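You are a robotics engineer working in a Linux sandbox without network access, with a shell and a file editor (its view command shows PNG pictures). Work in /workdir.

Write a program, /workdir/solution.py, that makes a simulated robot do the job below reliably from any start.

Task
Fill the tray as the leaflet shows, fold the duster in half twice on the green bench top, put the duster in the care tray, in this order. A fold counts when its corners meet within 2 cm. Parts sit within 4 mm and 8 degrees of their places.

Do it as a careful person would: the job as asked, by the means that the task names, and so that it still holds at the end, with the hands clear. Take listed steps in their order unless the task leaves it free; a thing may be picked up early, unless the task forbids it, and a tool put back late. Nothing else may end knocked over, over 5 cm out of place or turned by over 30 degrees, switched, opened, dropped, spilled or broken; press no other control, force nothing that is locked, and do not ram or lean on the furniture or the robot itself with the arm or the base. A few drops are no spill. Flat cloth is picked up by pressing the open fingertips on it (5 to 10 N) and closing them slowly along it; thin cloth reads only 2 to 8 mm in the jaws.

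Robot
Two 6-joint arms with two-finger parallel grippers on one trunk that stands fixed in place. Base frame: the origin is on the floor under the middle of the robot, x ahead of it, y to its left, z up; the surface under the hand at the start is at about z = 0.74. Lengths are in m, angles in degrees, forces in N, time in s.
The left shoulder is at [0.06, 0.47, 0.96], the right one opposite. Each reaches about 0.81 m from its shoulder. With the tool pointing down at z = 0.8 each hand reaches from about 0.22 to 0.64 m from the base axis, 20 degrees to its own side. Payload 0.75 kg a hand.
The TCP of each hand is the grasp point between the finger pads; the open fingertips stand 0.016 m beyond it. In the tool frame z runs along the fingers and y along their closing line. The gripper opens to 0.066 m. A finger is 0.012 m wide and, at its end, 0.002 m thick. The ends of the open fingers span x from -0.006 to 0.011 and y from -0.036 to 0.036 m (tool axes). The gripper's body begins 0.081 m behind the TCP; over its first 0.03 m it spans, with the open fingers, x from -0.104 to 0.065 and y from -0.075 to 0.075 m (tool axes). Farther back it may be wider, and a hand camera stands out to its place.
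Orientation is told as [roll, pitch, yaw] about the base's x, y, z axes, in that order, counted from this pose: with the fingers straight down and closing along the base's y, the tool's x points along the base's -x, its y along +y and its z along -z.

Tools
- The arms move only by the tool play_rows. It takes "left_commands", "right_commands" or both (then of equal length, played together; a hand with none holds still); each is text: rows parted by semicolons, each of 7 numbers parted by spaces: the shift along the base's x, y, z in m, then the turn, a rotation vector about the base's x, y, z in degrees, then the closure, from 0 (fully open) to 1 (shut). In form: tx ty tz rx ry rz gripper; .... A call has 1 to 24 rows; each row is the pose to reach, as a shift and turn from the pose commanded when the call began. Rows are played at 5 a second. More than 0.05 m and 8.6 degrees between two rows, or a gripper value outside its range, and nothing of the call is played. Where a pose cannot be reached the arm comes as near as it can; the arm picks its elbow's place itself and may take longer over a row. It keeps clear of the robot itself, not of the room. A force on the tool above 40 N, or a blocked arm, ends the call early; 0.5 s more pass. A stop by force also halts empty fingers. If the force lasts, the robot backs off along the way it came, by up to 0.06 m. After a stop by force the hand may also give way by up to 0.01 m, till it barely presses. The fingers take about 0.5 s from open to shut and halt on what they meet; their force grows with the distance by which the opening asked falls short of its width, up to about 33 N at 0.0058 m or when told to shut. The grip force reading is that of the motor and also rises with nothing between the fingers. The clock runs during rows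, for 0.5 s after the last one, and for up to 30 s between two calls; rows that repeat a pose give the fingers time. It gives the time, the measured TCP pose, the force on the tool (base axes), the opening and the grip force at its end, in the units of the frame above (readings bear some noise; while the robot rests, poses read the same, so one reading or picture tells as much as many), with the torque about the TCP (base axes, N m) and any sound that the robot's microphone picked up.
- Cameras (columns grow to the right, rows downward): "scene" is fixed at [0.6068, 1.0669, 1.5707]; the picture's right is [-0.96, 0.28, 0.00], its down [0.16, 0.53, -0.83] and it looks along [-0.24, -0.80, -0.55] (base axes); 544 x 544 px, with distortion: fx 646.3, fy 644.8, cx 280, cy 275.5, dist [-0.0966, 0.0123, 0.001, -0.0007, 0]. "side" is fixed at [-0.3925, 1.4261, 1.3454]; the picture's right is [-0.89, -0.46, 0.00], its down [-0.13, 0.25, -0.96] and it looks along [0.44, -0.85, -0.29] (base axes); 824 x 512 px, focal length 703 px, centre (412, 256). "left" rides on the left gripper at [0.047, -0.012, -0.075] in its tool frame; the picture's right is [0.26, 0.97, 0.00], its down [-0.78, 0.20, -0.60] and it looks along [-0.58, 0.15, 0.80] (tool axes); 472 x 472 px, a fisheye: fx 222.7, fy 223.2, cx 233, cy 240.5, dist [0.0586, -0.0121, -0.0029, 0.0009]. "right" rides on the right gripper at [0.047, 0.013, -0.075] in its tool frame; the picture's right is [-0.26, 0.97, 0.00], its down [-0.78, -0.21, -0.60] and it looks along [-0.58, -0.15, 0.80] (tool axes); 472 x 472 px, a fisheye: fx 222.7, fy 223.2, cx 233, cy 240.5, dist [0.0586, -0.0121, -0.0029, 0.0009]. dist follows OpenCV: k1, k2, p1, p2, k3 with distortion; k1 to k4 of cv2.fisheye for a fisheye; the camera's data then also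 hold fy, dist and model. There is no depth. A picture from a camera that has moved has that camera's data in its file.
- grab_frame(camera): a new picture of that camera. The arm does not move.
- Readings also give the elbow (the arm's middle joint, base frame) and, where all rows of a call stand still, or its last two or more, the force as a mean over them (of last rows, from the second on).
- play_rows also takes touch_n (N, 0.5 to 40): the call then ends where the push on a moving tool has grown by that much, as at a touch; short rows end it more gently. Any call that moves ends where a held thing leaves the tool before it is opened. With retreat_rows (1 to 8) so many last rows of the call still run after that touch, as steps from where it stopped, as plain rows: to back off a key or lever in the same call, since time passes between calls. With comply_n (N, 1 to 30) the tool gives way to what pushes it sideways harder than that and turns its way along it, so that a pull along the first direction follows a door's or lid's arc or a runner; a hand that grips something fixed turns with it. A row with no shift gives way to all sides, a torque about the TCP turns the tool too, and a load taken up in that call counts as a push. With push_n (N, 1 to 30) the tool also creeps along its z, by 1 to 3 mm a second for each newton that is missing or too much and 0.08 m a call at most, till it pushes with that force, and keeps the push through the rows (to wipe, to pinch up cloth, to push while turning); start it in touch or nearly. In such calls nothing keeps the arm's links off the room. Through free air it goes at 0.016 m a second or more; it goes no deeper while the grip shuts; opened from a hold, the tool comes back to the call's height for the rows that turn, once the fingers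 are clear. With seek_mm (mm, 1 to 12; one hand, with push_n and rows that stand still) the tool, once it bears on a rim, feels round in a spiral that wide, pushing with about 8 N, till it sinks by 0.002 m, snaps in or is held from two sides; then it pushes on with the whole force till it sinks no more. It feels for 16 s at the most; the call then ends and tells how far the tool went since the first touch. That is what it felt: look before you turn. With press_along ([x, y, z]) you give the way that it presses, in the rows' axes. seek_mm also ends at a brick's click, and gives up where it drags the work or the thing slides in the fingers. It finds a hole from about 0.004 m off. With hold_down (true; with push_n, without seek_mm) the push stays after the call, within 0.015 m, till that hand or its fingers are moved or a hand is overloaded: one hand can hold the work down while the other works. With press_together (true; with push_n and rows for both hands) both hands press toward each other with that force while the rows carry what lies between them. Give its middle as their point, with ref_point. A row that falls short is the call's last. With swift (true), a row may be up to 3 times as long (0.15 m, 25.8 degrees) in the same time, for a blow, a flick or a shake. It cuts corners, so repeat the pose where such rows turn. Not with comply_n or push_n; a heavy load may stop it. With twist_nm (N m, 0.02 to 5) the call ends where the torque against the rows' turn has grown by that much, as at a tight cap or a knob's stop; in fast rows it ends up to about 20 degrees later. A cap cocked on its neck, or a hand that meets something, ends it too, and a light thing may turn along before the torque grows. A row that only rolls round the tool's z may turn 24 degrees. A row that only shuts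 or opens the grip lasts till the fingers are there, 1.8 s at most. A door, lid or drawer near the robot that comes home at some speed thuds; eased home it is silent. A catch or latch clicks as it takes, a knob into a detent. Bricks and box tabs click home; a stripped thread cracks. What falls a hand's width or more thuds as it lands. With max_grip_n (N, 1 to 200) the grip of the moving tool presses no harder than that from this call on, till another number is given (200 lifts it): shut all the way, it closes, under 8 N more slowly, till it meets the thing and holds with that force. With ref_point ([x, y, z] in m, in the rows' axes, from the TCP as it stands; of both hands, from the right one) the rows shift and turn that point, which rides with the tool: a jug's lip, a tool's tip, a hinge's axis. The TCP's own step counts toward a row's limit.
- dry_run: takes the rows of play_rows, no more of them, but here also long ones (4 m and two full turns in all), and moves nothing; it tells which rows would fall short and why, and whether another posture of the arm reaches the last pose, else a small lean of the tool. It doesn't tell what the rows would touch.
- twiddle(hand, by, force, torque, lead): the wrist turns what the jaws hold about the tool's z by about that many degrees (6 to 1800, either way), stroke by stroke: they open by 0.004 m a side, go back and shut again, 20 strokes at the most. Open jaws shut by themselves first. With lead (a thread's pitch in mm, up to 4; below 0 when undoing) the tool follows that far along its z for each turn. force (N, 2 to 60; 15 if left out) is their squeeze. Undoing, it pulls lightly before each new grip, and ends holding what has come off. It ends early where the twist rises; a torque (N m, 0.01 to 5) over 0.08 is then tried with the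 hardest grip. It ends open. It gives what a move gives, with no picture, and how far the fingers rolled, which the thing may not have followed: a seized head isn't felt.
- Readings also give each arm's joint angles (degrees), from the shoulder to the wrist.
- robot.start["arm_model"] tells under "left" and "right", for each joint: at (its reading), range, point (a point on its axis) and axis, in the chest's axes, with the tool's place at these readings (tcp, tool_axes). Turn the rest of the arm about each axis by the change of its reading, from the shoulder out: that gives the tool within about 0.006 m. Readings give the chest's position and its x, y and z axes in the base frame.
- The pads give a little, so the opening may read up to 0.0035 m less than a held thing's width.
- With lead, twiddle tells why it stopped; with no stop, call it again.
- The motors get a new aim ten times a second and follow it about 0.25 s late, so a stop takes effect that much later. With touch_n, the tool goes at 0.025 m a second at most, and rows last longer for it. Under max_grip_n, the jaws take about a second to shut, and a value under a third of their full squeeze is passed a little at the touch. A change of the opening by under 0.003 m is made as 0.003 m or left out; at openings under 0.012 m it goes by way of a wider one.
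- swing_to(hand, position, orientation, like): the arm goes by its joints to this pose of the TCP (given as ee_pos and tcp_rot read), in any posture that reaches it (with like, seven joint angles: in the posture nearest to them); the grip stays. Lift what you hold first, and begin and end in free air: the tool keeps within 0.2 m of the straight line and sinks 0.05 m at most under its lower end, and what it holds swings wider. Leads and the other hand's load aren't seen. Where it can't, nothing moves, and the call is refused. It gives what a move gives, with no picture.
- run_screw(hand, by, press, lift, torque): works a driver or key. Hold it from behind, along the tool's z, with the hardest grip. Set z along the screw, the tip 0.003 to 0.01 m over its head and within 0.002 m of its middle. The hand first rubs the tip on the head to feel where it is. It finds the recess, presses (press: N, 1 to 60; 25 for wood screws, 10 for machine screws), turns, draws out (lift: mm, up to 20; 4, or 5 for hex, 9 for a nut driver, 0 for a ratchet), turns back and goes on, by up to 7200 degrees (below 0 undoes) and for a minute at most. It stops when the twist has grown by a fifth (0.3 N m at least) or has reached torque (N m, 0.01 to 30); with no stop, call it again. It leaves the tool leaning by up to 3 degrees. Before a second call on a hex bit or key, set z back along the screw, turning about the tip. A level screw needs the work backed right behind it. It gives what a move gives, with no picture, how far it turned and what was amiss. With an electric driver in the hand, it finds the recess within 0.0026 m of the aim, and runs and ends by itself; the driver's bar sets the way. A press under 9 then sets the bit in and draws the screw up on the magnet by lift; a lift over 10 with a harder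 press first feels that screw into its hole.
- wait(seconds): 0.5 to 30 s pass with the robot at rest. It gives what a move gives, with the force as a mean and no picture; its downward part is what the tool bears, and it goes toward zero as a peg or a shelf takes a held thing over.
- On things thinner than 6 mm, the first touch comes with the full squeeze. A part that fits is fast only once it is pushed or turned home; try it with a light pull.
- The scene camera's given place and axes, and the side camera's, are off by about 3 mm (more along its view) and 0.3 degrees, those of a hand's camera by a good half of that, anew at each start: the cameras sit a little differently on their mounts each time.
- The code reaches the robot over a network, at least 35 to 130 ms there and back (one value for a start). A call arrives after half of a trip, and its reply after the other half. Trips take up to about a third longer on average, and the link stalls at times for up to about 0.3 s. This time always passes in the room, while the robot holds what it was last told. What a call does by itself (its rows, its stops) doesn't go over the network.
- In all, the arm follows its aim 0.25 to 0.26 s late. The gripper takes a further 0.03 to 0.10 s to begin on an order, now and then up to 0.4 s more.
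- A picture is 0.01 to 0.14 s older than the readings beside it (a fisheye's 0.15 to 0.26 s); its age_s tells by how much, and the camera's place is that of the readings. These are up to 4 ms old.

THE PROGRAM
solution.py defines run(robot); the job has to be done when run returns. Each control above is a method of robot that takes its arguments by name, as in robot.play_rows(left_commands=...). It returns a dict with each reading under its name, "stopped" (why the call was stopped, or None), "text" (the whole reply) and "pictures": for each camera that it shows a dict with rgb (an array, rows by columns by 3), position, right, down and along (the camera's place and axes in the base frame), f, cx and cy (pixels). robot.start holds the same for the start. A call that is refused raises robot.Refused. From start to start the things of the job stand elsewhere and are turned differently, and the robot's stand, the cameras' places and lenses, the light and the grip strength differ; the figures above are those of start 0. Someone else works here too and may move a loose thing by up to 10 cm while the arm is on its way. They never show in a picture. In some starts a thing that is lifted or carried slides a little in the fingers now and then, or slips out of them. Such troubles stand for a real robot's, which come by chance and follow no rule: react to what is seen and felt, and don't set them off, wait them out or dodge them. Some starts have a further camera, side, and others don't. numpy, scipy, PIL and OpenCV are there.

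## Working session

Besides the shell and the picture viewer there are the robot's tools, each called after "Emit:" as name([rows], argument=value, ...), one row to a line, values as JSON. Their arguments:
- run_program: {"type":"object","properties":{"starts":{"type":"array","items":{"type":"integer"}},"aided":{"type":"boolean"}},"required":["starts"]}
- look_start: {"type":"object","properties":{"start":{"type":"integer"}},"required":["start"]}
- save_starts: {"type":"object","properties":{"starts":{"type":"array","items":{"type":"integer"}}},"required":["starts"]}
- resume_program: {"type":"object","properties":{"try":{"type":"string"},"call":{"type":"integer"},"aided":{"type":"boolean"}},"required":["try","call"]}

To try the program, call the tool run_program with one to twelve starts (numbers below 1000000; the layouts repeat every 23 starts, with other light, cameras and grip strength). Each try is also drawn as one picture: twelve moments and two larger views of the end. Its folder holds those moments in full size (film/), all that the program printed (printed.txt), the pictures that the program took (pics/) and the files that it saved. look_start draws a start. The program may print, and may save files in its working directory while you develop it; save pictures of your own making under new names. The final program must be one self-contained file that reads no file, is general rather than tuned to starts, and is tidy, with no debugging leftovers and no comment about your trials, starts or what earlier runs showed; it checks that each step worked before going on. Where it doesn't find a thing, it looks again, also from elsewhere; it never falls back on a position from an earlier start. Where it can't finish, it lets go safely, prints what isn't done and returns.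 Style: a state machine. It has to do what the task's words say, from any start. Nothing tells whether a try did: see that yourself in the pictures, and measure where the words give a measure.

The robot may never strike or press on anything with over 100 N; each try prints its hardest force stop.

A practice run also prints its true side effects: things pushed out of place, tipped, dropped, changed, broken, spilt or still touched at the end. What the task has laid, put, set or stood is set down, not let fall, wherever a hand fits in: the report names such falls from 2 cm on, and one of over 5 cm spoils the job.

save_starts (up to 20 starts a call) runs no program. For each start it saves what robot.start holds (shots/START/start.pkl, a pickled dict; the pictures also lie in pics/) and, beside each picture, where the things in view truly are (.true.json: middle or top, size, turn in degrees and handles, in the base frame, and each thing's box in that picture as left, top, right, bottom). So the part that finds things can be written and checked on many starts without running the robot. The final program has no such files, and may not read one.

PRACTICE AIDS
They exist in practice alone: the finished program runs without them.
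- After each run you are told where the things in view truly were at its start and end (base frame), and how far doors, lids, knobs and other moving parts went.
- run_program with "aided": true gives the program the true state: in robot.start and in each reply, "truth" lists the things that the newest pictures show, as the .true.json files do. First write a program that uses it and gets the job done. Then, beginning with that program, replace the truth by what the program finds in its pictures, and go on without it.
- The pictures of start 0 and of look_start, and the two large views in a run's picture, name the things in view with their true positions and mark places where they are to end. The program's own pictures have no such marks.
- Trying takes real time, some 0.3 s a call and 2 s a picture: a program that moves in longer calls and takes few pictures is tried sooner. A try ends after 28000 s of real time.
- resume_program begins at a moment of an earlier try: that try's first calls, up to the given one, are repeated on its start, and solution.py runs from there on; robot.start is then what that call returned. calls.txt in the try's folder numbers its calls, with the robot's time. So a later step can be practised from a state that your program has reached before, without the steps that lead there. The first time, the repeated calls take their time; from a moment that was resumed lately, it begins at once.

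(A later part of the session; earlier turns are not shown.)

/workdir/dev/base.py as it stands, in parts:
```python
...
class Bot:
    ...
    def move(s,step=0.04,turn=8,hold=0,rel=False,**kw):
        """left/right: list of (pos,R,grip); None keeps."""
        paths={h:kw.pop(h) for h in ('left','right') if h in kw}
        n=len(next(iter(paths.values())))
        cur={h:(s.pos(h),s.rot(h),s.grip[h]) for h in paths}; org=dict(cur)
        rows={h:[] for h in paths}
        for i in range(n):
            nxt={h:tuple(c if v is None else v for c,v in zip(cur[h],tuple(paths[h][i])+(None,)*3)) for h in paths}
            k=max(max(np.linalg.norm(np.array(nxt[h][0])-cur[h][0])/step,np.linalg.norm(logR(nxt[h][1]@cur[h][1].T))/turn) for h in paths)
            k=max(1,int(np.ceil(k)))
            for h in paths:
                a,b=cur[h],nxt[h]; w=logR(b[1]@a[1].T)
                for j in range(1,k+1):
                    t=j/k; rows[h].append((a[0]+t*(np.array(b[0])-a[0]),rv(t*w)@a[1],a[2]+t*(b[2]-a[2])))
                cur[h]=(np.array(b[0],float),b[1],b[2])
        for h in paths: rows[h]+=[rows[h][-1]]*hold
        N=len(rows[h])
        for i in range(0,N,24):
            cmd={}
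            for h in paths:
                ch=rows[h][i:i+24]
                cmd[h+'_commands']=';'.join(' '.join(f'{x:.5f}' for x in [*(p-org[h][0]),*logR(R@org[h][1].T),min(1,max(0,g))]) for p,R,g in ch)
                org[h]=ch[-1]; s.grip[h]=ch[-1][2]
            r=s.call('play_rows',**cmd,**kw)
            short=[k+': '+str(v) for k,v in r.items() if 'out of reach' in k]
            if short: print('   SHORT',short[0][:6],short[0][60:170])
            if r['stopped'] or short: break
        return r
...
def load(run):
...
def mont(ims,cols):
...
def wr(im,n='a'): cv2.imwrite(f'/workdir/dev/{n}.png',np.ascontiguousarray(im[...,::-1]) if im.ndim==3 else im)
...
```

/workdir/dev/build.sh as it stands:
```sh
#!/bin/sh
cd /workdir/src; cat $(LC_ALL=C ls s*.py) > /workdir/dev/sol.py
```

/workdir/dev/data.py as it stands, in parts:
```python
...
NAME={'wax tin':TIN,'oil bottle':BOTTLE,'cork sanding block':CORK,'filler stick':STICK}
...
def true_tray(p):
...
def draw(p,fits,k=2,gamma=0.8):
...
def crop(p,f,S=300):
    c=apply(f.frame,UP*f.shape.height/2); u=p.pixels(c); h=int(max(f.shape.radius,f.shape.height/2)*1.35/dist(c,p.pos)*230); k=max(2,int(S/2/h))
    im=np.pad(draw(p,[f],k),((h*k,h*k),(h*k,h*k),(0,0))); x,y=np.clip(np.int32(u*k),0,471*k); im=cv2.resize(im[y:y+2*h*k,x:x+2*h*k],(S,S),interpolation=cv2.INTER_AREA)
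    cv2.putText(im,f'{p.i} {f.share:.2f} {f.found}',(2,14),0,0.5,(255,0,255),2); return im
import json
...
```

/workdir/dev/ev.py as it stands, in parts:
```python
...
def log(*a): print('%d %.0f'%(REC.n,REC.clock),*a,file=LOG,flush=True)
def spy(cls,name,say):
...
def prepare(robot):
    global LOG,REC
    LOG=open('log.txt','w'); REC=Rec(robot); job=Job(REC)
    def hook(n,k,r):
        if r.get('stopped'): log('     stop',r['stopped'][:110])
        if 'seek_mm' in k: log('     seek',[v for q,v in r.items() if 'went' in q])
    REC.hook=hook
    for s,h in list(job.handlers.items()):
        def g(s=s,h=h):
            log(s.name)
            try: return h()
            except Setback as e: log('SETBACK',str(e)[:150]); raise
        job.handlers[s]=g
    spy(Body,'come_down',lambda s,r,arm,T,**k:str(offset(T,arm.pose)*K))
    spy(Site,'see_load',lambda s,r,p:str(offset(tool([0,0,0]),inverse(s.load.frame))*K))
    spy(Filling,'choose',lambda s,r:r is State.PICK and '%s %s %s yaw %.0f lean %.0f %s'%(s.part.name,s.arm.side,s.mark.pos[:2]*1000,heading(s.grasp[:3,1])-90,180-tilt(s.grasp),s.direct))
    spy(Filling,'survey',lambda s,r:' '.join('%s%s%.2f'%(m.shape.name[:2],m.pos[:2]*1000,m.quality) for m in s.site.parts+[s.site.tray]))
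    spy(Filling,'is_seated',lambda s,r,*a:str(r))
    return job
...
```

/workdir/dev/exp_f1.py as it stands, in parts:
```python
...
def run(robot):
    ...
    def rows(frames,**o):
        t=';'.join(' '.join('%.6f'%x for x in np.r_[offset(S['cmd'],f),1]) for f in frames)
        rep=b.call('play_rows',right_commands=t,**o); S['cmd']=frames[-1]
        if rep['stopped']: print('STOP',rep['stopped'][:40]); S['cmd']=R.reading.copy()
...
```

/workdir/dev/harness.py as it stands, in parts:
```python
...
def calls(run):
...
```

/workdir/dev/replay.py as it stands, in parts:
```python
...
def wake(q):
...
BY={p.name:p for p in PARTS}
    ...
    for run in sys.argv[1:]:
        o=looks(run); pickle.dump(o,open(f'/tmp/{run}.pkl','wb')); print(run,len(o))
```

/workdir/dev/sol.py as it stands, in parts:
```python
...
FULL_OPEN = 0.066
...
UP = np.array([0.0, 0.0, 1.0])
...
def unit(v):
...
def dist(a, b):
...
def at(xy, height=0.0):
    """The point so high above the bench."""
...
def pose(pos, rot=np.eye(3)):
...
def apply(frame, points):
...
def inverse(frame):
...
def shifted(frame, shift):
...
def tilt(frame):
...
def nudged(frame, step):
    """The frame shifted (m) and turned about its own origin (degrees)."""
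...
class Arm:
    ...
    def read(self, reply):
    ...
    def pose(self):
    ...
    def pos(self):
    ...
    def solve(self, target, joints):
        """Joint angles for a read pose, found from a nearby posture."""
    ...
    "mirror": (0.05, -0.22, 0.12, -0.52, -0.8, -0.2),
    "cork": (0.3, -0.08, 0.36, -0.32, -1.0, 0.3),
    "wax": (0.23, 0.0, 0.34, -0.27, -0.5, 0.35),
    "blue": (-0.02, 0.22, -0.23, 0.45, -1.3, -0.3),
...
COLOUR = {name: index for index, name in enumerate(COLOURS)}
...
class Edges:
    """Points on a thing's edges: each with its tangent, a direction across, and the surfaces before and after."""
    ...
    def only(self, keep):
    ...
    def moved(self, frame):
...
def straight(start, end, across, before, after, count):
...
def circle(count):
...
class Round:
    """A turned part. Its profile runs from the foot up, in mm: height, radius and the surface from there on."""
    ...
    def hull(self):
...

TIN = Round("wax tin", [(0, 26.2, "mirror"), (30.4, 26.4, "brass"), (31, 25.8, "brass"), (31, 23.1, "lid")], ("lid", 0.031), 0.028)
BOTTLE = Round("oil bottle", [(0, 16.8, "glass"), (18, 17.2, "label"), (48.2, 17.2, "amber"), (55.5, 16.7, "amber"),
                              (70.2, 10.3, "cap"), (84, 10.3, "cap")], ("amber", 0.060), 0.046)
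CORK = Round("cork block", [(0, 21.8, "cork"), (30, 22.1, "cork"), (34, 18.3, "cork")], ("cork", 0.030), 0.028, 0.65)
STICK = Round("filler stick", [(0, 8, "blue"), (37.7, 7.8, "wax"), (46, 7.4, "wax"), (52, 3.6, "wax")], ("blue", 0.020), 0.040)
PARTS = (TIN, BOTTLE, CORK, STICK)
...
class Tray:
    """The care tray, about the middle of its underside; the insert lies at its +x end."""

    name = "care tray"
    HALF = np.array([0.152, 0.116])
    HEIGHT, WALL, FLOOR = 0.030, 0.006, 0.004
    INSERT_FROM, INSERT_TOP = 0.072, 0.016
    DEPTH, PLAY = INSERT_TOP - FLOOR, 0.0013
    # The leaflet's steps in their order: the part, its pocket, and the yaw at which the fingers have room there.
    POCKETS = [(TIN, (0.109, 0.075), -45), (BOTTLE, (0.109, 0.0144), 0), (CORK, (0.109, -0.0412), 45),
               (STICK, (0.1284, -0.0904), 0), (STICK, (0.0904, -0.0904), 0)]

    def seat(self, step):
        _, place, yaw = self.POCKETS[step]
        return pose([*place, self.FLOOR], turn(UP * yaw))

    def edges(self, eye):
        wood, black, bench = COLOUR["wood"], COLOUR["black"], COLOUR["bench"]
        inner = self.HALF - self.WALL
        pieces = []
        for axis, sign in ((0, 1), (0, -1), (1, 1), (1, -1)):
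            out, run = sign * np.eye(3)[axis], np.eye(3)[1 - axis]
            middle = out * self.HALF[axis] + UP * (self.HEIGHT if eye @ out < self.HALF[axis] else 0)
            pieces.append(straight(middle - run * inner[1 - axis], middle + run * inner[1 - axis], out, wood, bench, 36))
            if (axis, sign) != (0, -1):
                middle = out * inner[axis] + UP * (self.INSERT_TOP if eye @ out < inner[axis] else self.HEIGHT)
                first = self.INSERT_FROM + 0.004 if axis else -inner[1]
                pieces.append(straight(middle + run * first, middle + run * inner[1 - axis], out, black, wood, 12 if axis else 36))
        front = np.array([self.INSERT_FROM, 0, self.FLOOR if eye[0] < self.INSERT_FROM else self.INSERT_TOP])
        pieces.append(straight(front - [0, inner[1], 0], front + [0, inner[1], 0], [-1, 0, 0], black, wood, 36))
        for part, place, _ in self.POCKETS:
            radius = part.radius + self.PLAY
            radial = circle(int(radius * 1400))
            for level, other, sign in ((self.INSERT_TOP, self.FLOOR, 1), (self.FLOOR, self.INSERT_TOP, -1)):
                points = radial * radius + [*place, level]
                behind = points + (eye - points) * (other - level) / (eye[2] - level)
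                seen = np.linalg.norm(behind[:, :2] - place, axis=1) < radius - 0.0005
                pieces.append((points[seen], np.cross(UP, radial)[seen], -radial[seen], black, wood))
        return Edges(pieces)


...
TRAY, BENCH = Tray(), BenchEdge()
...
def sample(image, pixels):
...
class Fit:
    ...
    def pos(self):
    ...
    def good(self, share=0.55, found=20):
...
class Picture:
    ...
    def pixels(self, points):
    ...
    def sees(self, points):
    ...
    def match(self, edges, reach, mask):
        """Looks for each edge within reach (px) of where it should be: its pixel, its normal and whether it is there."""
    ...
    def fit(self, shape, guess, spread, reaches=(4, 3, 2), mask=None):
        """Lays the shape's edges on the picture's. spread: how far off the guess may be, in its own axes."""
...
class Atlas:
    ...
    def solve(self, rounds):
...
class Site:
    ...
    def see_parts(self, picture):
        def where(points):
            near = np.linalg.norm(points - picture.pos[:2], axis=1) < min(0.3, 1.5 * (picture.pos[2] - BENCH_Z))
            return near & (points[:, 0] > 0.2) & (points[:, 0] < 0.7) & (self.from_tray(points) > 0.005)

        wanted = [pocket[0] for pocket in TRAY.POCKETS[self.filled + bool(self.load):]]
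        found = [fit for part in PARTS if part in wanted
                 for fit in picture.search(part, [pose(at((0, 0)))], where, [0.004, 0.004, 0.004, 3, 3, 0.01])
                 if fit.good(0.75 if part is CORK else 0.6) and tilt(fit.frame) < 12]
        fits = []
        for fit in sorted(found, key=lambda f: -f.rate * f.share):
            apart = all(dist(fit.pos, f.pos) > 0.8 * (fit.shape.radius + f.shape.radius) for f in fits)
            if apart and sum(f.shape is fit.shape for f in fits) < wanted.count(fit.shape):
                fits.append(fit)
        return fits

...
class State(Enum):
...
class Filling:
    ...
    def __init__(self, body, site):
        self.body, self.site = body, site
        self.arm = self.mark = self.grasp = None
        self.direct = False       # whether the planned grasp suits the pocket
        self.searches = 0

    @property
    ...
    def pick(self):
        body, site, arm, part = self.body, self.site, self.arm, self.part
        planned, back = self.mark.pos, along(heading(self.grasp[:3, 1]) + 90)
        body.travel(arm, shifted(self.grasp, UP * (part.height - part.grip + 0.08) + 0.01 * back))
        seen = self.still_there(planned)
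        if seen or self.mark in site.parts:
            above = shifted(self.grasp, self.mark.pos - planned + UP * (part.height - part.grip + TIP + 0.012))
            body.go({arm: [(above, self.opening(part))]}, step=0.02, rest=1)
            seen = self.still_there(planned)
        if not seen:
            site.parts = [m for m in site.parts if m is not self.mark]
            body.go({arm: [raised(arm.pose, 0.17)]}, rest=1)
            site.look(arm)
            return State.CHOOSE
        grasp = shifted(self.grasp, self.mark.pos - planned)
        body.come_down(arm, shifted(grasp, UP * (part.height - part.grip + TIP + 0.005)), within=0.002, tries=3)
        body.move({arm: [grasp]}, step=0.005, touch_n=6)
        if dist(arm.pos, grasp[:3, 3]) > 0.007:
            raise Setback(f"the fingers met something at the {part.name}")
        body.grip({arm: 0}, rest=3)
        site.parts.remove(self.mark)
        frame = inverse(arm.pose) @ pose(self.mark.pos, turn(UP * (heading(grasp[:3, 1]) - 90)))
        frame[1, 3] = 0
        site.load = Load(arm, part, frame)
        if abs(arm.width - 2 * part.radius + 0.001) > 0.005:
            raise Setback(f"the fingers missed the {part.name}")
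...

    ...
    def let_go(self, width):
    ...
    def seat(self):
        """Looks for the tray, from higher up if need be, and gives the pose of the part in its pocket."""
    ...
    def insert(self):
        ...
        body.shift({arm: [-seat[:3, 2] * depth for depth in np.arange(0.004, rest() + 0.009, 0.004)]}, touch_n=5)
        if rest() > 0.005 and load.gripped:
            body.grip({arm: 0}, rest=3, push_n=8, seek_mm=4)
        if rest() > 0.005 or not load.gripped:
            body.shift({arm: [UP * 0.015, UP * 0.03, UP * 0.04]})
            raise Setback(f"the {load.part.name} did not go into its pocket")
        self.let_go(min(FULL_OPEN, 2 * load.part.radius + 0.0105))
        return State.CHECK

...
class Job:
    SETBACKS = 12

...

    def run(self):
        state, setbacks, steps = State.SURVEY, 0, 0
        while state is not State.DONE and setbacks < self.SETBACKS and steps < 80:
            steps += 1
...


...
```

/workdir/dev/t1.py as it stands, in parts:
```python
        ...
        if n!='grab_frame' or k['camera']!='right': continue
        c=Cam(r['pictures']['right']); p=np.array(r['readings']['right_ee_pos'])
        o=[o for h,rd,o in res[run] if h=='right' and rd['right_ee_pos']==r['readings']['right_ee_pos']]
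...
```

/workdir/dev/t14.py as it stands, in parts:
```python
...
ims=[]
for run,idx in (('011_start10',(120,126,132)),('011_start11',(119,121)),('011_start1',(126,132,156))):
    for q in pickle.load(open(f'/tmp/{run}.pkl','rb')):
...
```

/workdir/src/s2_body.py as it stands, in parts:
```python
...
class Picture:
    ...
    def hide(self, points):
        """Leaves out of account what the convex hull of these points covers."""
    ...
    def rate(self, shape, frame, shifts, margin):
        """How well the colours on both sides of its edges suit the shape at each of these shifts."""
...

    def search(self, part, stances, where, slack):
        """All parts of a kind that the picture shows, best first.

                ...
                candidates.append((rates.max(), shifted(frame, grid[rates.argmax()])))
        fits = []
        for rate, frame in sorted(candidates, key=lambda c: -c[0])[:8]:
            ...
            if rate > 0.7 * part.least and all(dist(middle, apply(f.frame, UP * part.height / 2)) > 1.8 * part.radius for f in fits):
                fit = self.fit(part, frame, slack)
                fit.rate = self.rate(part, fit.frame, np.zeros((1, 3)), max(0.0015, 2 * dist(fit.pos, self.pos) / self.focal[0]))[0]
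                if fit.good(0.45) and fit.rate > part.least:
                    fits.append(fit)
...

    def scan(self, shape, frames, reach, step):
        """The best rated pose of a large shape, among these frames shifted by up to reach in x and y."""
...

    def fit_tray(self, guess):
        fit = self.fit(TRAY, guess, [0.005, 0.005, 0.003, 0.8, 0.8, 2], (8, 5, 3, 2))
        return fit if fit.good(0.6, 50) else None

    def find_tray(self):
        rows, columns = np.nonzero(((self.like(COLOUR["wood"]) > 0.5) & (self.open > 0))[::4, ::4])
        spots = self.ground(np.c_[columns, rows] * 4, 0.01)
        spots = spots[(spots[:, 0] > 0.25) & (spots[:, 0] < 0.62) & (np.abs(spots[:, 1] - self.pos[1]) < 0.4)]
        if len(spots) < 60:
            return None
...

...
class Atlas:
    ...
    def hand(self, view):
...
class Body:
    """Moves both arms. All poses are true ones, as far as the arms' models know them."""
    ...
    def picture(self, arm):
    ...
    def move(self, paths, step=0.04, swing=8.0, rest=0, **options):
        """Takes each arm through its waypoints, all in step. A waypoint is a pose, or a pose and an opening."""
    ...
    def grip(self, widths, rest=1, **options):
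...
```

```bash
cd /workdir/dev && cat > t16.py <<'E'
from replay import *
from base import wr,mont
np.set_printoptions(precision=1,suppress=True,linewidth=200)
for run,rng in (('011_start10',range(121,126)),('011_start11',range(98,103)),('011_start0',range(101,106))):
    st,L=calls(run)
    for i in rng:
        n,k,r=L[i-1]
        if n=='play_rows': print(run[4:],i,np.array(r['right_ee_pos'])*1000,np.array(r['right_tcp_rot']),r['right_gripper_width'],np.array(k['right_commands'].split(';')[-1].split(),float)[:3]*1000,(r['stopped'] or '')[:50])
ims=[]
for run,idx in (('011_start0',(112,206,260)),('011_start1',(110,66)),('011_start10',(138,))):
    for q in pickle.load(open(f'/tmp/{run}.pkl','rb')):
        if q.i in idx:
            p=wake(q); p.hide(apply(p.hand@p.load[1],BY[p.load[0]].hull()))
            for s in range(p.filled): p.hide(apply(p.tray@TRAY.seat(s),TRAY.POCKETS[s][0].hull()))
            f=p.fit(TRAY,p.tray,[0.005,0.005,0.003,0.8,0.8,2],(8,5,3,2)); im=draw(p,[f],2,0.6)[:560,100:900]; cv2.putText(im,f'{p.i} {f.share:.2f} {f.found}',(2,24),0,0.8,(255,0,255),2); ims.append(im)
wr(mont(ims,2))
E
python3 t16.py
```

```text
start10 121 [307.9 -43.7 798.4] [ 2.9  0.9 40.5] 0.066 [ 3.1  4.  -2.2] 
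start10 122 [305.7 -48.1 795.2] [ 2.9  1.4 40.1] 0.066 [-1.2 -5.1 -3.5] 
start10 123 [304.6 -52.4 764.6] [ 2.5  2.5 40.2] 0.066 [  1.5  -0.9 -27.3] 
start10 124 [305.5 -51.9 764. ] [ 2.7  2.3 40.3] 0.0421 [0. 0. 0.] 
start10 125 [302.  -56.1 783.8] [ 2.4  4.  40.3] 0.0421 [-0.5  0.2 34.9] 
start11 98 [299.9  46.9 848.3] [-0.8 -2.8 63.5] 0.0599 [ 0.5  0.4 -7.9] 
start11 99 [301.1  43.9 844.4] [-0.8 -2.  63.3] 0.0599 [ 0.2 -2.6 -3.2] 
start11 100 [299.8  42.6 783.3] [-0.7 -2.  62.9] 0.0599 [ -1.2   0.7 -58.4] 
start11 101 [299.9  42.3 781.1] [-0.7 -2.1 62.8] 0.0326 [0. 0. 0.] 
start11 102 [297.1  35.6 797.1] [-0.8 -0.1 62.7] 0.0326 [ 0.1 -0.2 35. ] 
start0 101 [360.2  -3.4 848.1] [-1.5 -0.5 60.4] 0.0619 [-0.3  1.2 -8.2] 
start0 102 [359.8  -8.2 842.1] [-1.2  0.2 59.9] 0.0619 [-0.1 -3.6 -4.2] 
start0 103 [359.8  -7.3 786.5] [-1.1  0.1 59.8] 0.0619 [  0.3   1.3 -57.2] 
start0 104 [360.4  -7.5 785.8] [-1.3  0.1 59.7] 0.0322 [0. 0. 0.] 
start0 105 [356.8 -12.7 802.3] [-1.4  2.1 59.5] 0.0322 [ 0.  -0.1 35. ] 
```

View /workdir/dev/a.png

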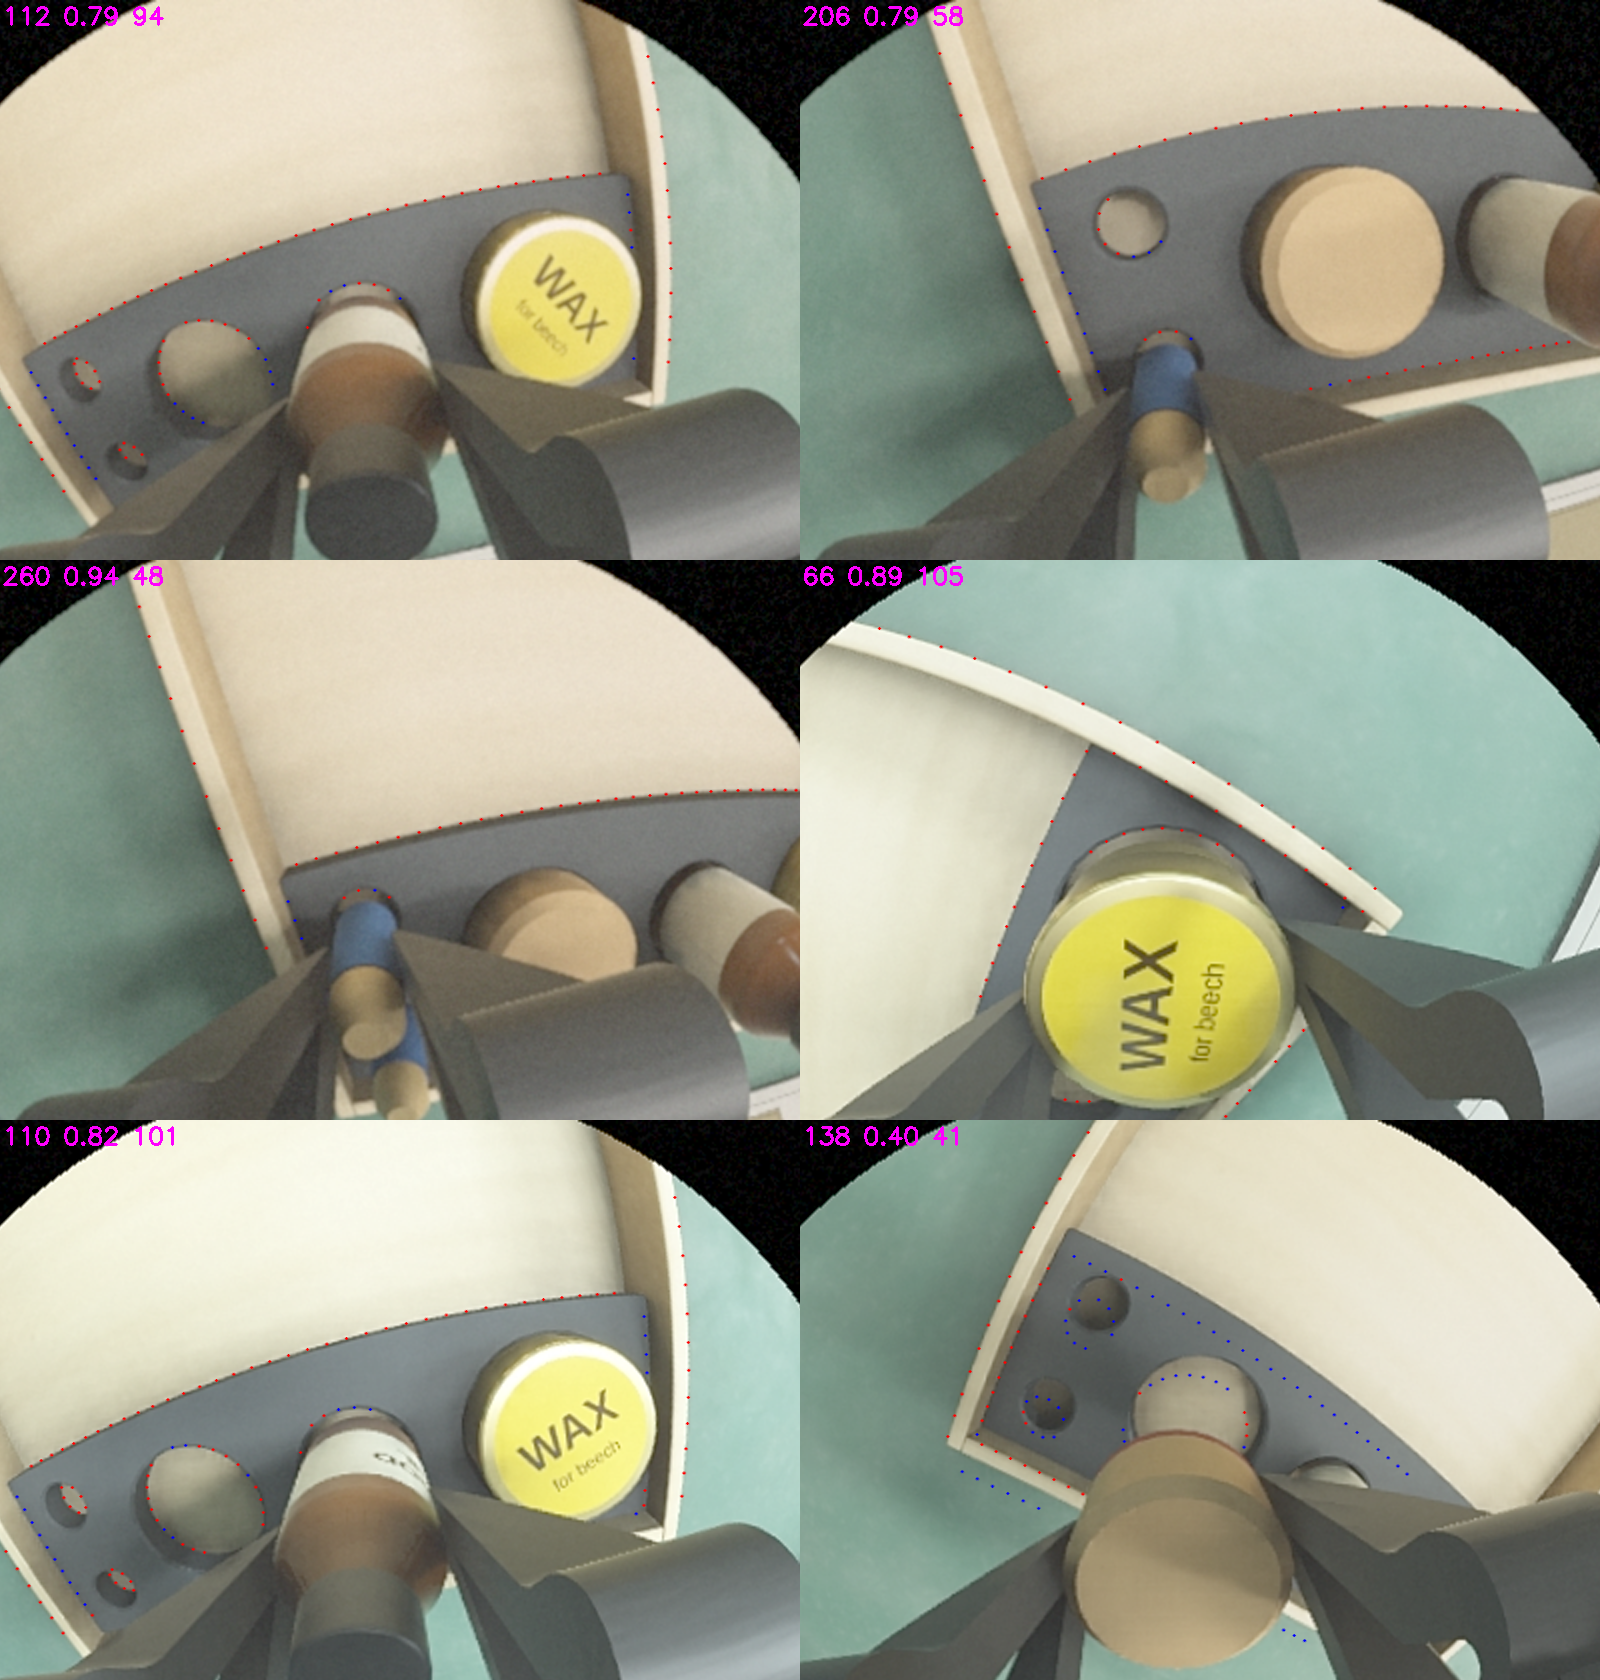

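```bash
cd /workdir/dev && cat > t17.py <<'E'
from replay import *
import sol
np.set_printoptions(precision=2,suppress=True,linewidth=200)
V=[]
for run in ('011_start0','011_start1','011_start10','011_start11'):
    Q=[q for q in pickle.load(open(f'/tmp/{run}.pkl','rb')) if q.tray_seen is not None][:26]
    for q in Q:
        p=wake(q)
        if p.load: p.hide(apply(p.hand@p.load[1],BY[p.load[0]].hull()))
        for s in range(p.filled): p.hide(apply(p.tray@TRAY.seat(s),TRAY.POCKETS[s][0].hull()))
        p.tones=p.tones.astype(np.float16); p.rgb=q.rgb; V.append(p)
class T2:
    def __init__(s,th): s.th=th
    def edges(s,eye):
        hx,hy,H,sx,sy,f0,top,fl=s.th[:8]; P=s.th[8:].reshape(5,3)
        wood, black, bench = COLOUR["wood"], COLOUR["black"], COLOUR["bench"]
        HALF=np.array([hx,hy]); inner=np.array([sx,sy]); pieces=[]
        for axis, sign in ((0, 1), (0, -1), (1, 1), (1, -1)):
            out, run = sign * np.eye(3)[axis], np.eye(3)[1 - axis]
            middle = out * HALF[axis] + UP * (H if eye @ out < HALF[axis] else 0)
            pieces.append(straight(middle - run * inner[1 - axis], middle + run * inner[1 - axis], out, wood, bench, 48))
            if (axis, sign) != (0, -1):
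                middle = out * inner[axis] + UP * (top if eye @ out < inner[axis] else H)
                first = f0 + 0.004 if axis else -inner[1]
                pieces.append(straight(middle + run * first, middle + run * inner[1 - axis], out, black, wood, 16 if axis else 36))
        front = np.array([f0, 0, fl if eye[0] < f0 else top])
        pieces.append(straight(front - [0, inner[1], 0], front + [0, inner[1], 0], [-1, 0, 0], black, wood, 36))
        for (x,y,radius),n in zip(P,(40,28,34,14,14)):
            radial = circle(n); place=(x,y)
            for level, other, sign in ((top, fl, 1), (fl, top, -1)):
                points = radial * radius + [*place, level]
                behind = points + (eye - points) * (other - level) / (eye[2] - level)
                seen = np.linalg.norm(behind[:, :2] - place, axis=1) < radius - 0.0005
                pieces.append((points[seen], np.cross(UP, radial)[seen], -radial[seen], black, wood))
        return Edges(pieces)
th0=np.r_[0.152,0.116,0.03,0.146,0.110,0.072,0.016,0.004,np.ravel([[*pl,pt.radius+0.0013] for pt,pl,_ in TRAY.POCKETS])]; th=th0.copy()
sig=np.r_[1e-5,1e-5,1e-3,[2e-3]*20]
for it in range(6):
    N=np.diag(1/sig**2); g=(th0-th)/sig**2; sh=[]
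    for q in V:
        p=copy.copy(q); p.rgb=np.float32(q.rgb); p.tones=np.float32(q.tones)
        f=p.fit(T2(th),q.tray_seen,[0.005,0.005,0.003,0.8,0.8,2],(4,3)); sh.append(f.share); eye=apply(inverse(f.frame),p.pos)
        e=T2(th).edges(eye); keep=p.sees(apply(f.frame,e.points)); t,n,ok=p.match(e.only(keep).moved(f.frame),3,p.open)
        res=lambda th,fr:((t-p.pixels(apply(fr,T2(th).edges(eye).points[keep])))*n).sum(1)[ok]
        try:
            r=res(th,f.frame); J=np.array([(res(th+1e-8*d,f.frame)-r)/1e-8 for d in np.eye(len(th))]).T
        except IndexError: continue
        B=np.array([(res(th,nudged(f.frame,1e-6*d))-r)/1e-6 for d in np.eye(6)]).T
        w=1/np.sqrt(1+(r/0.7)**2)/1.0; r,J,B=r*w,J*w[:,None],B*w[:,None]
        Bi=np.linalg.inv(B.T@B+np.diag(1/np.array([0.01,0.01,0.002,0.5,0.5,2])**2)); W=np.eye(len(r))-B@Bi@B.T
        N+=J.T@W@J; g-=J.T@W@r
    th=th+np.linalg.solve(N,g); print(np.mean(sh).round(3),th*1000)
print(np.sqrt(np.diag(np.linalg.inv(N)))*1000)
E
python3 t17.py; cat > t18.py <<'E'
from replay import *
np.set_printoptions(precision=2,suppress=True,linewidth=200)
S={k:[] for k in('red','flank','bevel','top')}
for run in ('011_start0','011_start1','011_start10','011_start11'):
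    n=0
    for q in pickle.load(open(f'/tmp/{run}.pkl','rb')):
        fr=[f for nm,f in q.parts if nm=='cork block']+([q.hand@q.load[1]] if q.load and q.load[0]=='cork block' else [])
        if not fr or dist(fr[-1][:3,3],q.pos)>0.3 or n>16: continue
        p=wake(q); f=p.fit(CORK,fr[-1],[0.003,0.003,0.002,1,1,0.01])
        if not f.good(0.7): continue
        n+=1; eye=apply(inverse(f.frame),p.pos); c=circle(40); vis=c@unit(eye-[0,0,0.015])-0.022/dist(eye,0)>0.2
        for k,pts in (('red',(c*0.022+UP*0.0014)[vis] if dist(eye,0)<0.16 else c[:0]),('flank',(c*0.022+UP*0.015)[vis]),('bevel',(c*0.02+UP*0.032)[vis]),('top',c*0.012+UP*0.034)):
            if len(pts): P=apply(f.frame,pts); S[k]+=list(sample(p.tones,p.pixels(P))[p.sees(P)])
for k,v in S.items():
    v=np.array(v); o=np.argsort(v[:,0]); print(k,len(v),[np.median(v[o[int(a*len(v)):int(b*len(v))]],axis=0) for a,b in ((0,.08),(.2,.4),(.6,.8),(.92,1))],np.percentile(v[:,2],[2,98]))
E
python3 t18.py
```

```text
0.898 [152.   116.    29.77 146.19 110.36  72.06  16.87   4.85 109.02  74.85  27.95 108.88  13.82  18.07 108.93 -41.91  23.11 128.11 -90.26   9.03  90.09 -90.24   9.06]
0.953 [152.   116.    29.64 146.22 110.43  72.    16.93   4.95 108.96  74.84  27.98 108.88  13.72  17.98 108.9  -42.18  22.99 128.05 -90.29   8.98  90.   -90.26   9.02]
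0.952 [152.   116.    29.57 146.25 110.44  71.96  16.87   4.94 108.93  74.84  27.98 108.89  13.7   17.95 108.91 -42.27  22.93 128.04 -90.29   8.96  89.96 -90.26   9.  ]
0.952 [152.   116.    29.52 146.26 110.45  71.95  16.81   4.92 108.93  74.85  27.98 108.9   13.7   17.93 108.92 -42.29  22.9  128.03 -90.29   8.95  89.96 -90.27   8.99]
0.952 [152.   116.    29.48 146.27 110.45  71.94  16.77   4.89 108.92  74.85  27.97 108.91  13.7   17.93 108.92 -42.3   22.89 128.03 -90.29   8.94  89.95 -90.27   8.98]
0.952 [152.   116.    29.45 146.27 110.45  71.94  16.74   4.87 108.92  74.84  27.97 108.91  13.7   17.92 108.93 -42.31  22.89 128.02 -90.29   8.94  89.95 -90.28   8.98]
[0.01 0.01 0.21 0.08 0.05 0.08 0.22 0.25 0.12 0.09 0.07 0.11 0.1  0.07 0.1  0.08 0.06 0.12 0.1  0.07 0.09 0.07 0.04]
red 229 [array([ 0.21, -0.01, -1.  ], dtype=float32), array([ 0.32, -0.03, -1.18], dtype=float32), array([ 0.48, -0.1 , -0.72], dtype=float32), array([ 0.64, -0.11, -0.82], dtype=float32)] [-1.42 -0.21]
flank 508 [array([ 0.28, -0.21, -1.03], dtype=float32), array([ 0.35, -0.26, -0.78], dtype=float32), array([ 0.4 , -0.26, -0.37], dtype=float32), array([ 0.5 , -0.3 , -0.33], dtype=float32)] [-1.16 -0.11]
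bevel 472 [array([ 0.38, -0.18,  0.17], dtype=float32), array([ 0.41, -0.23,  0.08], dtype=float32), array([ 0.43, -0.25, -0.07], dtype=float32), array([ 0.45, -0.26, -0.36], dtype=float32)] [-0.84  0.23]
top 2189 [array([ 0.34, -0.14,  0.23], dtype=float32), array([ 0.4 , -0.21,  0.14], dtype=float32), array([ 0.43, -0.24, -0.04], dtype=float32), array([ 0.47, -0.24, -0.24], dtype=float32)] [-0.6   0.26]
```

```bash
cd /workdir && cat > dev/ed.py <<'E'
"""rep(file, old, new): exact, unique replacement in src"""
def rep(f,old,new):
    p='/workdir/src/'+f+'.py'; s=open(p).read()
    assert s.count(old)==1,(f,s.count(old),old[:60])
    open(p,'w').write(s.replace(old,new))
def between(f,a,b,new):
    p='/workdir/src/'+f+'.py'; s=open(p).read()
    assert s.count(a)==1,(f,s.count(a),a[:60]); i=s.index(a); j=s.index(b,i+1) if b else len(s)
    open(p,'w').write(s[:i]+new+s[j:])
E
cd dev && python3 - <<'E'
from ed import *
rep('s1b_shapes','''    "cork": (0.3, -0.08, 0.36, -0.32, -1.0, 0.3),
''','''    "cork": (0.3, -0.1, 0.46, -0.28, -0.7, 0.3),
    "bevel": (0.3, -0.12, 0.46, -0.28, -0.9, 0.3),
    "flank": (0.2, -0.18, 0.48, -0.3, -1.2, 0.1),
    "paper": (0.2, 0.0, 0.64, -0.12, -1.45, -0.2),
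''')
rep('s1b_shapes','''[(0, 21.8, "cork"), (30, 22.1, "cork"), (34, 18.3, "cork")], ("cork", 0.030), 0.028, 0.65)''','''[(0, 22, "paper"), (3, 22, "flank"), (30, 22.1, "bevel"), (34, 18.3, "cork")], ("cork", 0.030), 0.030, 0.6)''')
rep('s1b_shapes','''("lid", 0.031), 0.028)''','''("lid", 0.031), 0.029)''')
between('s1b_shapes','    HEIGHT, WALL, FLOOR =','    def seat(','''    HEIGHT, WALL, FLOOR = 0.0287, 0.0056, 0.004
    INSERT_FROM, INSERT_TOP, DEPTH = 0.072, 0.016, 0.012
    # The leaflet's steps in their order: the part, its pocket's place and radius, and the yaw at which the fingers have room there.
    POCKETS = [(TIN, (0.109, 0.0748), 0.028, -45), (BOTTLE, (0.109, 0.0137), 0.018, 0), (CORK, (0.109, -0.0423), 0.023, 45),
               (STICK, (0.128, -0.0903), 0.009, 0), (STICK, (0.09, -0.0903), 0.009, 0)]

''')
rep('s1b_shapes','_, place, yaw = self.POCKETS[step]','_, place, _, yaw = self.POCKETS[step]')
rep('s1b_shapes','''        for part, place, _ in self.POCKETS:
            radius = part.radius + self.PLAY
            radial = circle(int(radius * 1400))''','''        for _, place, radius, _ in self.POCKETS:
            radial = circle(int(radius * 1500))''')
rep('s1b_shapes','out, wood, bench, 36)','out, wood, bench, 48)')
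rep('s1b_shapes','12 if axis else 36','16 if axis else 36')
between('s2_body','    def fit_tray(self, guess):','    def find_tray(self):','''    def fit_tray(self, guess):
        """The tray, if it is at the guess or was only pushed a little."""
        fit = self.fit(TRAY, guess, [0.005, 0.005, 0.0015, 0.5, 0.5, 2], (8, 5, 3, 2))
        if not fit.good(0.75, 35):
            rough = self.scan(TRAY, [nudged(guess, np.r_[np.zeros(5), yaw]) for yaw in (-3, 0, 3)], (0.024, 0.024), 0.003)
            fit = self.fit(TRAY, rough, [0.005, 0.005, 0.003, 1, 1, 2], (8, 5, 3, 2))
        return fit if fit.good(0.7, 35) else None

''')
rep('s2_body','''                fit = self.fit(part, frame, slack)
                fit.rate = self.rate(part, fit.frame, np.zeros((1, 3)), max(0.0015, 2 * dist(fit.pos, self.pos) / self.focal[0]))[0]
''','''                fit = self.fit_part(part, frame, slack)
''')
rep('s2_body','''    def search(self, part''','''    def fit_part(self, part, guess, slack):
        fit = self.fit(part, guess, slack)
        fit.rate = self.rate(part, fit.frame, np.zeros((1, 3)), max(0.0015, 2 * dist(fit.pos, self.pos) / self.focal[0]))[0]
        return fit

    def search(self, part''')
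between('s3_site','        found = [fit for part in PARTS','        fits = []','''        slack = [0.004, 0.004, 0.004, 3, 3, 0.01]
        found = [fit for part in PARTS if part in wanted for fit in picture.search(part, [pose(at((0, 0)))], where, slack)
                 if fit.good(0.75 if part is CORK else 0.6)]
        again = [picture.fit_part(m.shape, m.frame, slack) for m in self.parts if where(m.pos[None, :2])[0]]
        found = [fit for fit in found + [f for f in again if f.good(0.75) and f.rate > 0.35] if tilt(fit.frame) < 12]
''')
rep('s4_parts','''        body.move({arm: [grasp]}, step=0.005, touch_n=6)
        if dist''','''        if not body.move({arm: [shifted(grasp, UP * 0.008)]}, step=0.005, touch_n=6):
            body.move({arm: [shifted(grasp, UP * 0.001)]}, step=0.004, touch_n=6)
        if dist''')
rep('s4_parts','''        if rest() > 0.005 and load.gripped:
            body.grip({arm: 0}, rest=3, push_n=8, seek_mm=4)
        if rest() > 0.005 or not load.gripped:
''','''        self.tries += 1
        if rest() > 0.0075 and load.gripped and self.tries % 3 == 0:
            body.grip({arm: 0}, rest=3, push_n=8, seek_mm=3)
        if rest() > 0.0075 or not load.gripped:
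''')
rep('s4_parts','''        self.searches = 0
''','''        self.searches = self.tries = 0
''')
rep('s4_parts','''        self.let_go(min(FULL_OPEN, 2 * load.part.radius + 0.0105))
''','''        self.tries = 0
        self.let_go(min(FULL_OPEN, 2 * load.part.radius + 0.0105))
''')
rep('s9_main','SETBACKS = 12','SETBACKS = 5')
rep('s9_main','steps < 80','steps < 60')
E
python3 - <<'E'
p='/workdir/dev/ev.py'; s=open(p).read()
s=s.replace('''    spy(Filling,'is_seated\'''','''    def rel(s,r,width):
        return None
    f0=Body.shift
    def shift(self,steps,**o):
        r=f0(self,steps,**o); st=job.site
        if 'touch_n' in o and st.load and st.tray_seen is not None: log('   in pocket',apply(inverse(st.tray_seen@TRAY.seat(st.filled)),st.load.pose[:3,3])*1000)
        return r
    Body.shift=shift
    spy(Filling,'is_seated\'''')
s=s.replace("'%s %s %s yaw","'%s %s %s yaw").replace("lambda s,r:r is State.PICK and '%s","lambda s,r:r is State.PICK and '%s")
s=s.replace('''    for s,h in list(job.handlers.items()):
        def g(s=s,h=h):
            log(s.name)
            try: return h()''','''    for s,h in list(job.handlers.items()):
        def g(s=s,h=h):
            log(s.name)
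            try: return getattr(h.__self__,h.__name__)() if hasattr(h,'__self__') else h()''')
open(p,'w').write(s)
E
./build.sh && cat > t19.py <<'E'
from replay import *
np.set_printoptions(precision=1,suppress=True,linewidth=200)
for run in ('011_start0','011_start1','011_start10','011_start11'):
    o=[];c=[]
    for q in pickle.load(open(f'/tmp/{run}.pkl','rb'))[:75]:
        p=wake(q)
        if not q.load and any(n=='cork block' for n,f in q.parts):
            fr=[f for n,f in q.parts if n=='cork block'][0]
            if dist(fr[:3,3],p.pos)<0.25: f=p.fit_part(CORK,fr,[0.004,0.004,0.004,3,3,0.01]); c.append('%.2f/%.2f'%(f.share,f.rate))
        if not q.load or q.arm.side!='right' or dist(q.tray[:2,3],q.pos[:2])>0.2: continue
        part=BY[q.load[0]]; f=p.fit(part,p.hand@q.load[1],[0.002,0.0005,0.002,0.6,2,0.01],(5,3,2)); cc=apply(f.frame,UP*part.height/2)
        p.hide(apply(f.frame,part.hull()))
        for s in range(p.filled): p.hide(apply(p.tray@TRAY.seat(s),TRAY.POCKETS[s][0].hull()))
        g=p.fit_tray(q.tray); t=[t for t in q.truth if NAME.get(t['name']) is part]; tt=true_tray(q)
        if g is None: o.append('%d none'%q.i)
        elif t and tt is not None:
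            t=min(t,key=lambda t:dist(t['centre'],cc)); o.append('%s %.2f %.2f%s'%(part.name[0],f.share,g.share,(apply(inverse(g.frame),cc)-apply(inverse(tt),t['centre']))*1000))
    print(run,' '.join(o[:14])); print('  cork',' '.join(c[:12]))
E
python3 t19.py
```

```text
011_start0 w 0.86 0.97[-0.   0.2  0.5] w 0.80 0.96[-0.8  0.2  0.7] o 0.77 0.94[-0.1 -0.5 -0.7] o 0.77 0.93[ 0.7 -0.1  0.1] o 0.75 0.91[ 0.2  0.5 -0.9] c 0.77 0.85[-0.2  0.2 -0.2] c 0.80 0.81[0.2 0.5 1.8] c 0.69 0.78[0.3 0.1 1.5] f 0.95 1.00[-0.3  0.6  1.7] f 0.95 0.95[-1.1  0.3  5.5] f 1.00 1.00[-0.5 -0.1  0.9] f 0.95 0.96[-0.4 -0.8  2.8] f 1.00 0.97[ 1.4  0.2 -0.1] f 1.00 0.96[-0.8  0.   2.8]
  cork 0.88/0.56 0.77/0.59 0.71/0.75 0.66/0.82 0.67/0.79 0.76/0.83 0.71/0.81
011_start1 w 0.89 0.99[ 0.4 -0.9  0.2] w 0.80 0.99[ 0.4 -0.   0.4] o 0.82 0.93[-0.8 -0.1 -1. ] o 0.78 0.96[ 0.1  0.5 -0.8] o 0.77 0.96[-0.6  0.3 -1.7] c 0.68 0.93[-0.8  1.   0.3] c 0.80 0.81[-0.5  0.3  0.7] f 1.00 1.00[-0.6  0.2  1.2] f 1.00 0.98[0.2 0.9 2.2] f 0.93 0.96[-0.  1.  2.] f 0.96 0.99[0.8 0.5 0.7] f 1.00 0.95[ 0.9 -0.1  2.2] f 0.92 0.99[ 0.9 -0.7 -1.9] f 0.96 0.97[0.6 0.8 1.3]
  cork 0.81/0.68 0.64/0.75 0.79/0.78 0.81/0.80 0.79/0.75
011_start10 w 0.91 1.00[-0.1  0.4  0.1] w 0.84 0.96[ 0.1  0.4 -0.3] o 0.78 0.95[-0.6 -0.3 -1.5] o 0.78 0.92[-0.4  0.1 -0.3] c 0.74 0.86[-0.2 -0.   0.1] c 0.69 0.82[-0.3  0.   0.6] c 0.83 0.86[ 0.2 -0.8  0.3] c 0.68 0.97[ 0.7 -0.5 -0.1] c 0.84 0.86[ 1.  -0.2  1. ] c 0.82 0.83[0.3 0.2 1.2] c 0.81 0.93[-0.3  0.3  0.9] c 0.64 0.98[0.2 0.5 0.6] c 0.77 0.86[ 0.3  0.8 -0.3] c 0.68 0.81[-2.2 -1.   4.3]
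  cork 0.81/0.85 0.77/0.78 0.88/0.73 0.73/0.68 0.78/0.78 0.82/0.78 0.88/0.77 0.85/0.82 0.66/0.79
011_start11 w 0.95 0.96[0.4 0.3 0.3] w 0.78 0.96[-0.1 -0.   0.9] o 0.82 0.95[ 0.2 -0.9 -0.6] o 0.80 0.93[ 0.5 -0.1 -1.1]
  cork 0.89/0.76 0.74/0.44 0.65/0.04 0.00/0.00 0.77/0.76 0.73/0.85 0.79/0.78 0.85/0.77 0.72/0.83 0.74/0.75 0.79/0.77 0.76/0.84
```

```bash
cd /workdir/dev && cat > t20.py <<'E'
from replay import *
np.set_printoptions(precision=2,suppress=True,linewidth=200)
Q=[q for run in ('011_start0','011_start1','011_start10','011_start11') for q in pickle.load(open(f'/tmp/{run}.pkl','rb'))[:66]]
for part,R in ((CORK,0.022),(STICK,0.008),(BOTTLE,0.017),(TIN,0.0265)):
    V=[]
    for q in Q:
        fr=[f for n,f in q.seen if n==part.name]+([q.hand@q.load[1]] if q.load and q.load[0]==part.name else [])
        fr=[f for f in fr if dist(f[:3,3],q.pos)<0.2]
        if fr: V.append((q,fr[-1]))
    V=V[::len(V)//30+1]; n=len(part.z)-2
    def mk(th):
        s=copy.copy(part); s.z=np.r_[0,th[:n],th[n-1]]; s.r=np.r_[0,th[n:],0]; return s
    th0=np.r_[part.z[1:-1],part.r[1:-1]]; th=th0.copy(); sig=np.full(2*n,1e-3); sig[0]=sig[n-1]=1e-5; k=n+np.argmax(th0[n:]); sig[k]=5e-5; th0[k]=R
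    P=[wake(q) for q,f in V]
    for it in range(4):
        N=np.diag(1/sig**2); g=(th0-th)/sig**2; sh=[]
        for p,(q,fr) in zip(P,V):
            f=p.fit(mk(th),fr,[0.003,0.003,0.003,2,2,0.01],(4,3,2)); sh.append(f.share); eye=apply(inverse(f.frame),p.pos)
            if f.share<0.5: continue
            e=mk(th).edges(eye); keep=p.sees(apply(f.frame,e.points)); t,nn,ok=p.match(e.only(keep).moved(f.frame),3,p.open)
            res=lambda th,fr:((t-p.pixels(apply(fr,mk(th).edges(eye).points[keep])))*nn).sum(1)[ok]
            try: r=res(th,f.frame); J=np.array([(res(th+1e-8*d,f.frame)-r)/1e-8 for d in np.eye(len(th))]).T
            except IndexError: continue
            B=np.array([(res(th,nudged(f.frame,1e-6*d))-r)/1e-6 for d in np.eye(6)]).T
            w=1/np.sqrt(1+(r/0.7)**2); r,J,B=r*w,J*w[:,None],B*w[:,None]
            Bi=np.linalg.inv(B.T@B+np.diag(1/np.array([0.01,0.01,0.002,1,1,0.1])**2)); W=np.eye(len(r))-B@Bi@B.T
            N+=J.T@W@J; g-=J.T@W@r
        if it in(0,3): print(part.name,len(V),np.mean(sh).round(3),th*1000)
        th=th+np.linalg.solve(N,g)
E
python3 t20.py
```

```text
cork block 22 0.691 [ 0.   3.  30.  34.  22.  22.  22.1 18.3]
cork block 22 0.834 [ 0.    4.69 30.53 34.   22.16 22.11 22.   19.04]
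filler stick 26 0.976 [ 0.  37.7 46.  52.   8.   7.8  7.4  3.6]
filler stick 26 0.977 [-0.   38.08 46.04 52.    8.    7.9   7.37  3.37]
oil bottle 15 0.837 [ 0.  18.  48.2 55.5 70.2 84.  16.8 17.2 17.2 16.7 10.3 10.3]
oil bottle 15 0.844 [ 0.   17.74 49.   56.15 70.84 84.   16.62 17.08 16.96 16.29 10.21 10.04]
wax tin 18 0.859 [ 0.  30.4 31.  31.  26.2 26.4 25.8 23.1]
wax tin 18 0.876 [ 0.   30.13 30.24 31.   26.16 26.52 26.45 23.06]
```

```bash
cd /workdir/dev && python3 - <<'E'
from ed import *
rep('s1b_shapes','[(0, 22, "paper"), (3, 22, "flank"), (30, 22.1, "bevel"), (34, 18.3, "cork")]','[(0, 22.1, "paper"), (4.7, 22.1, "flank"), (30.5, 22, "bevel"), (34, 19, "cork")]')
between('s1b_shapes','BOTTLE = Round(','CORK = Round(','''BOTTLE = Round("oil bottle", [(0, 16.7, "glass"), (17.8, 17.1, "label"), (49, 17, "amber"), (56.1, 16.4, "amber"),
                              (70.8, 10.2, "cap"), (84, 10.1, "cap")], ("amber", 0.060), 0.046)
''')
rep('s3_site','fit.good(0.75 if part is CORK else 0.6)','fit.good(0.65 if part is CORK else 0.6)')
rep('s3_site','f.good(0.75) and f.rate > 0.35','f.good(0.65) and f.rate > 0.35')
E
./build.sh; python3 -c "import ev"
```

```text
(no output)
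```

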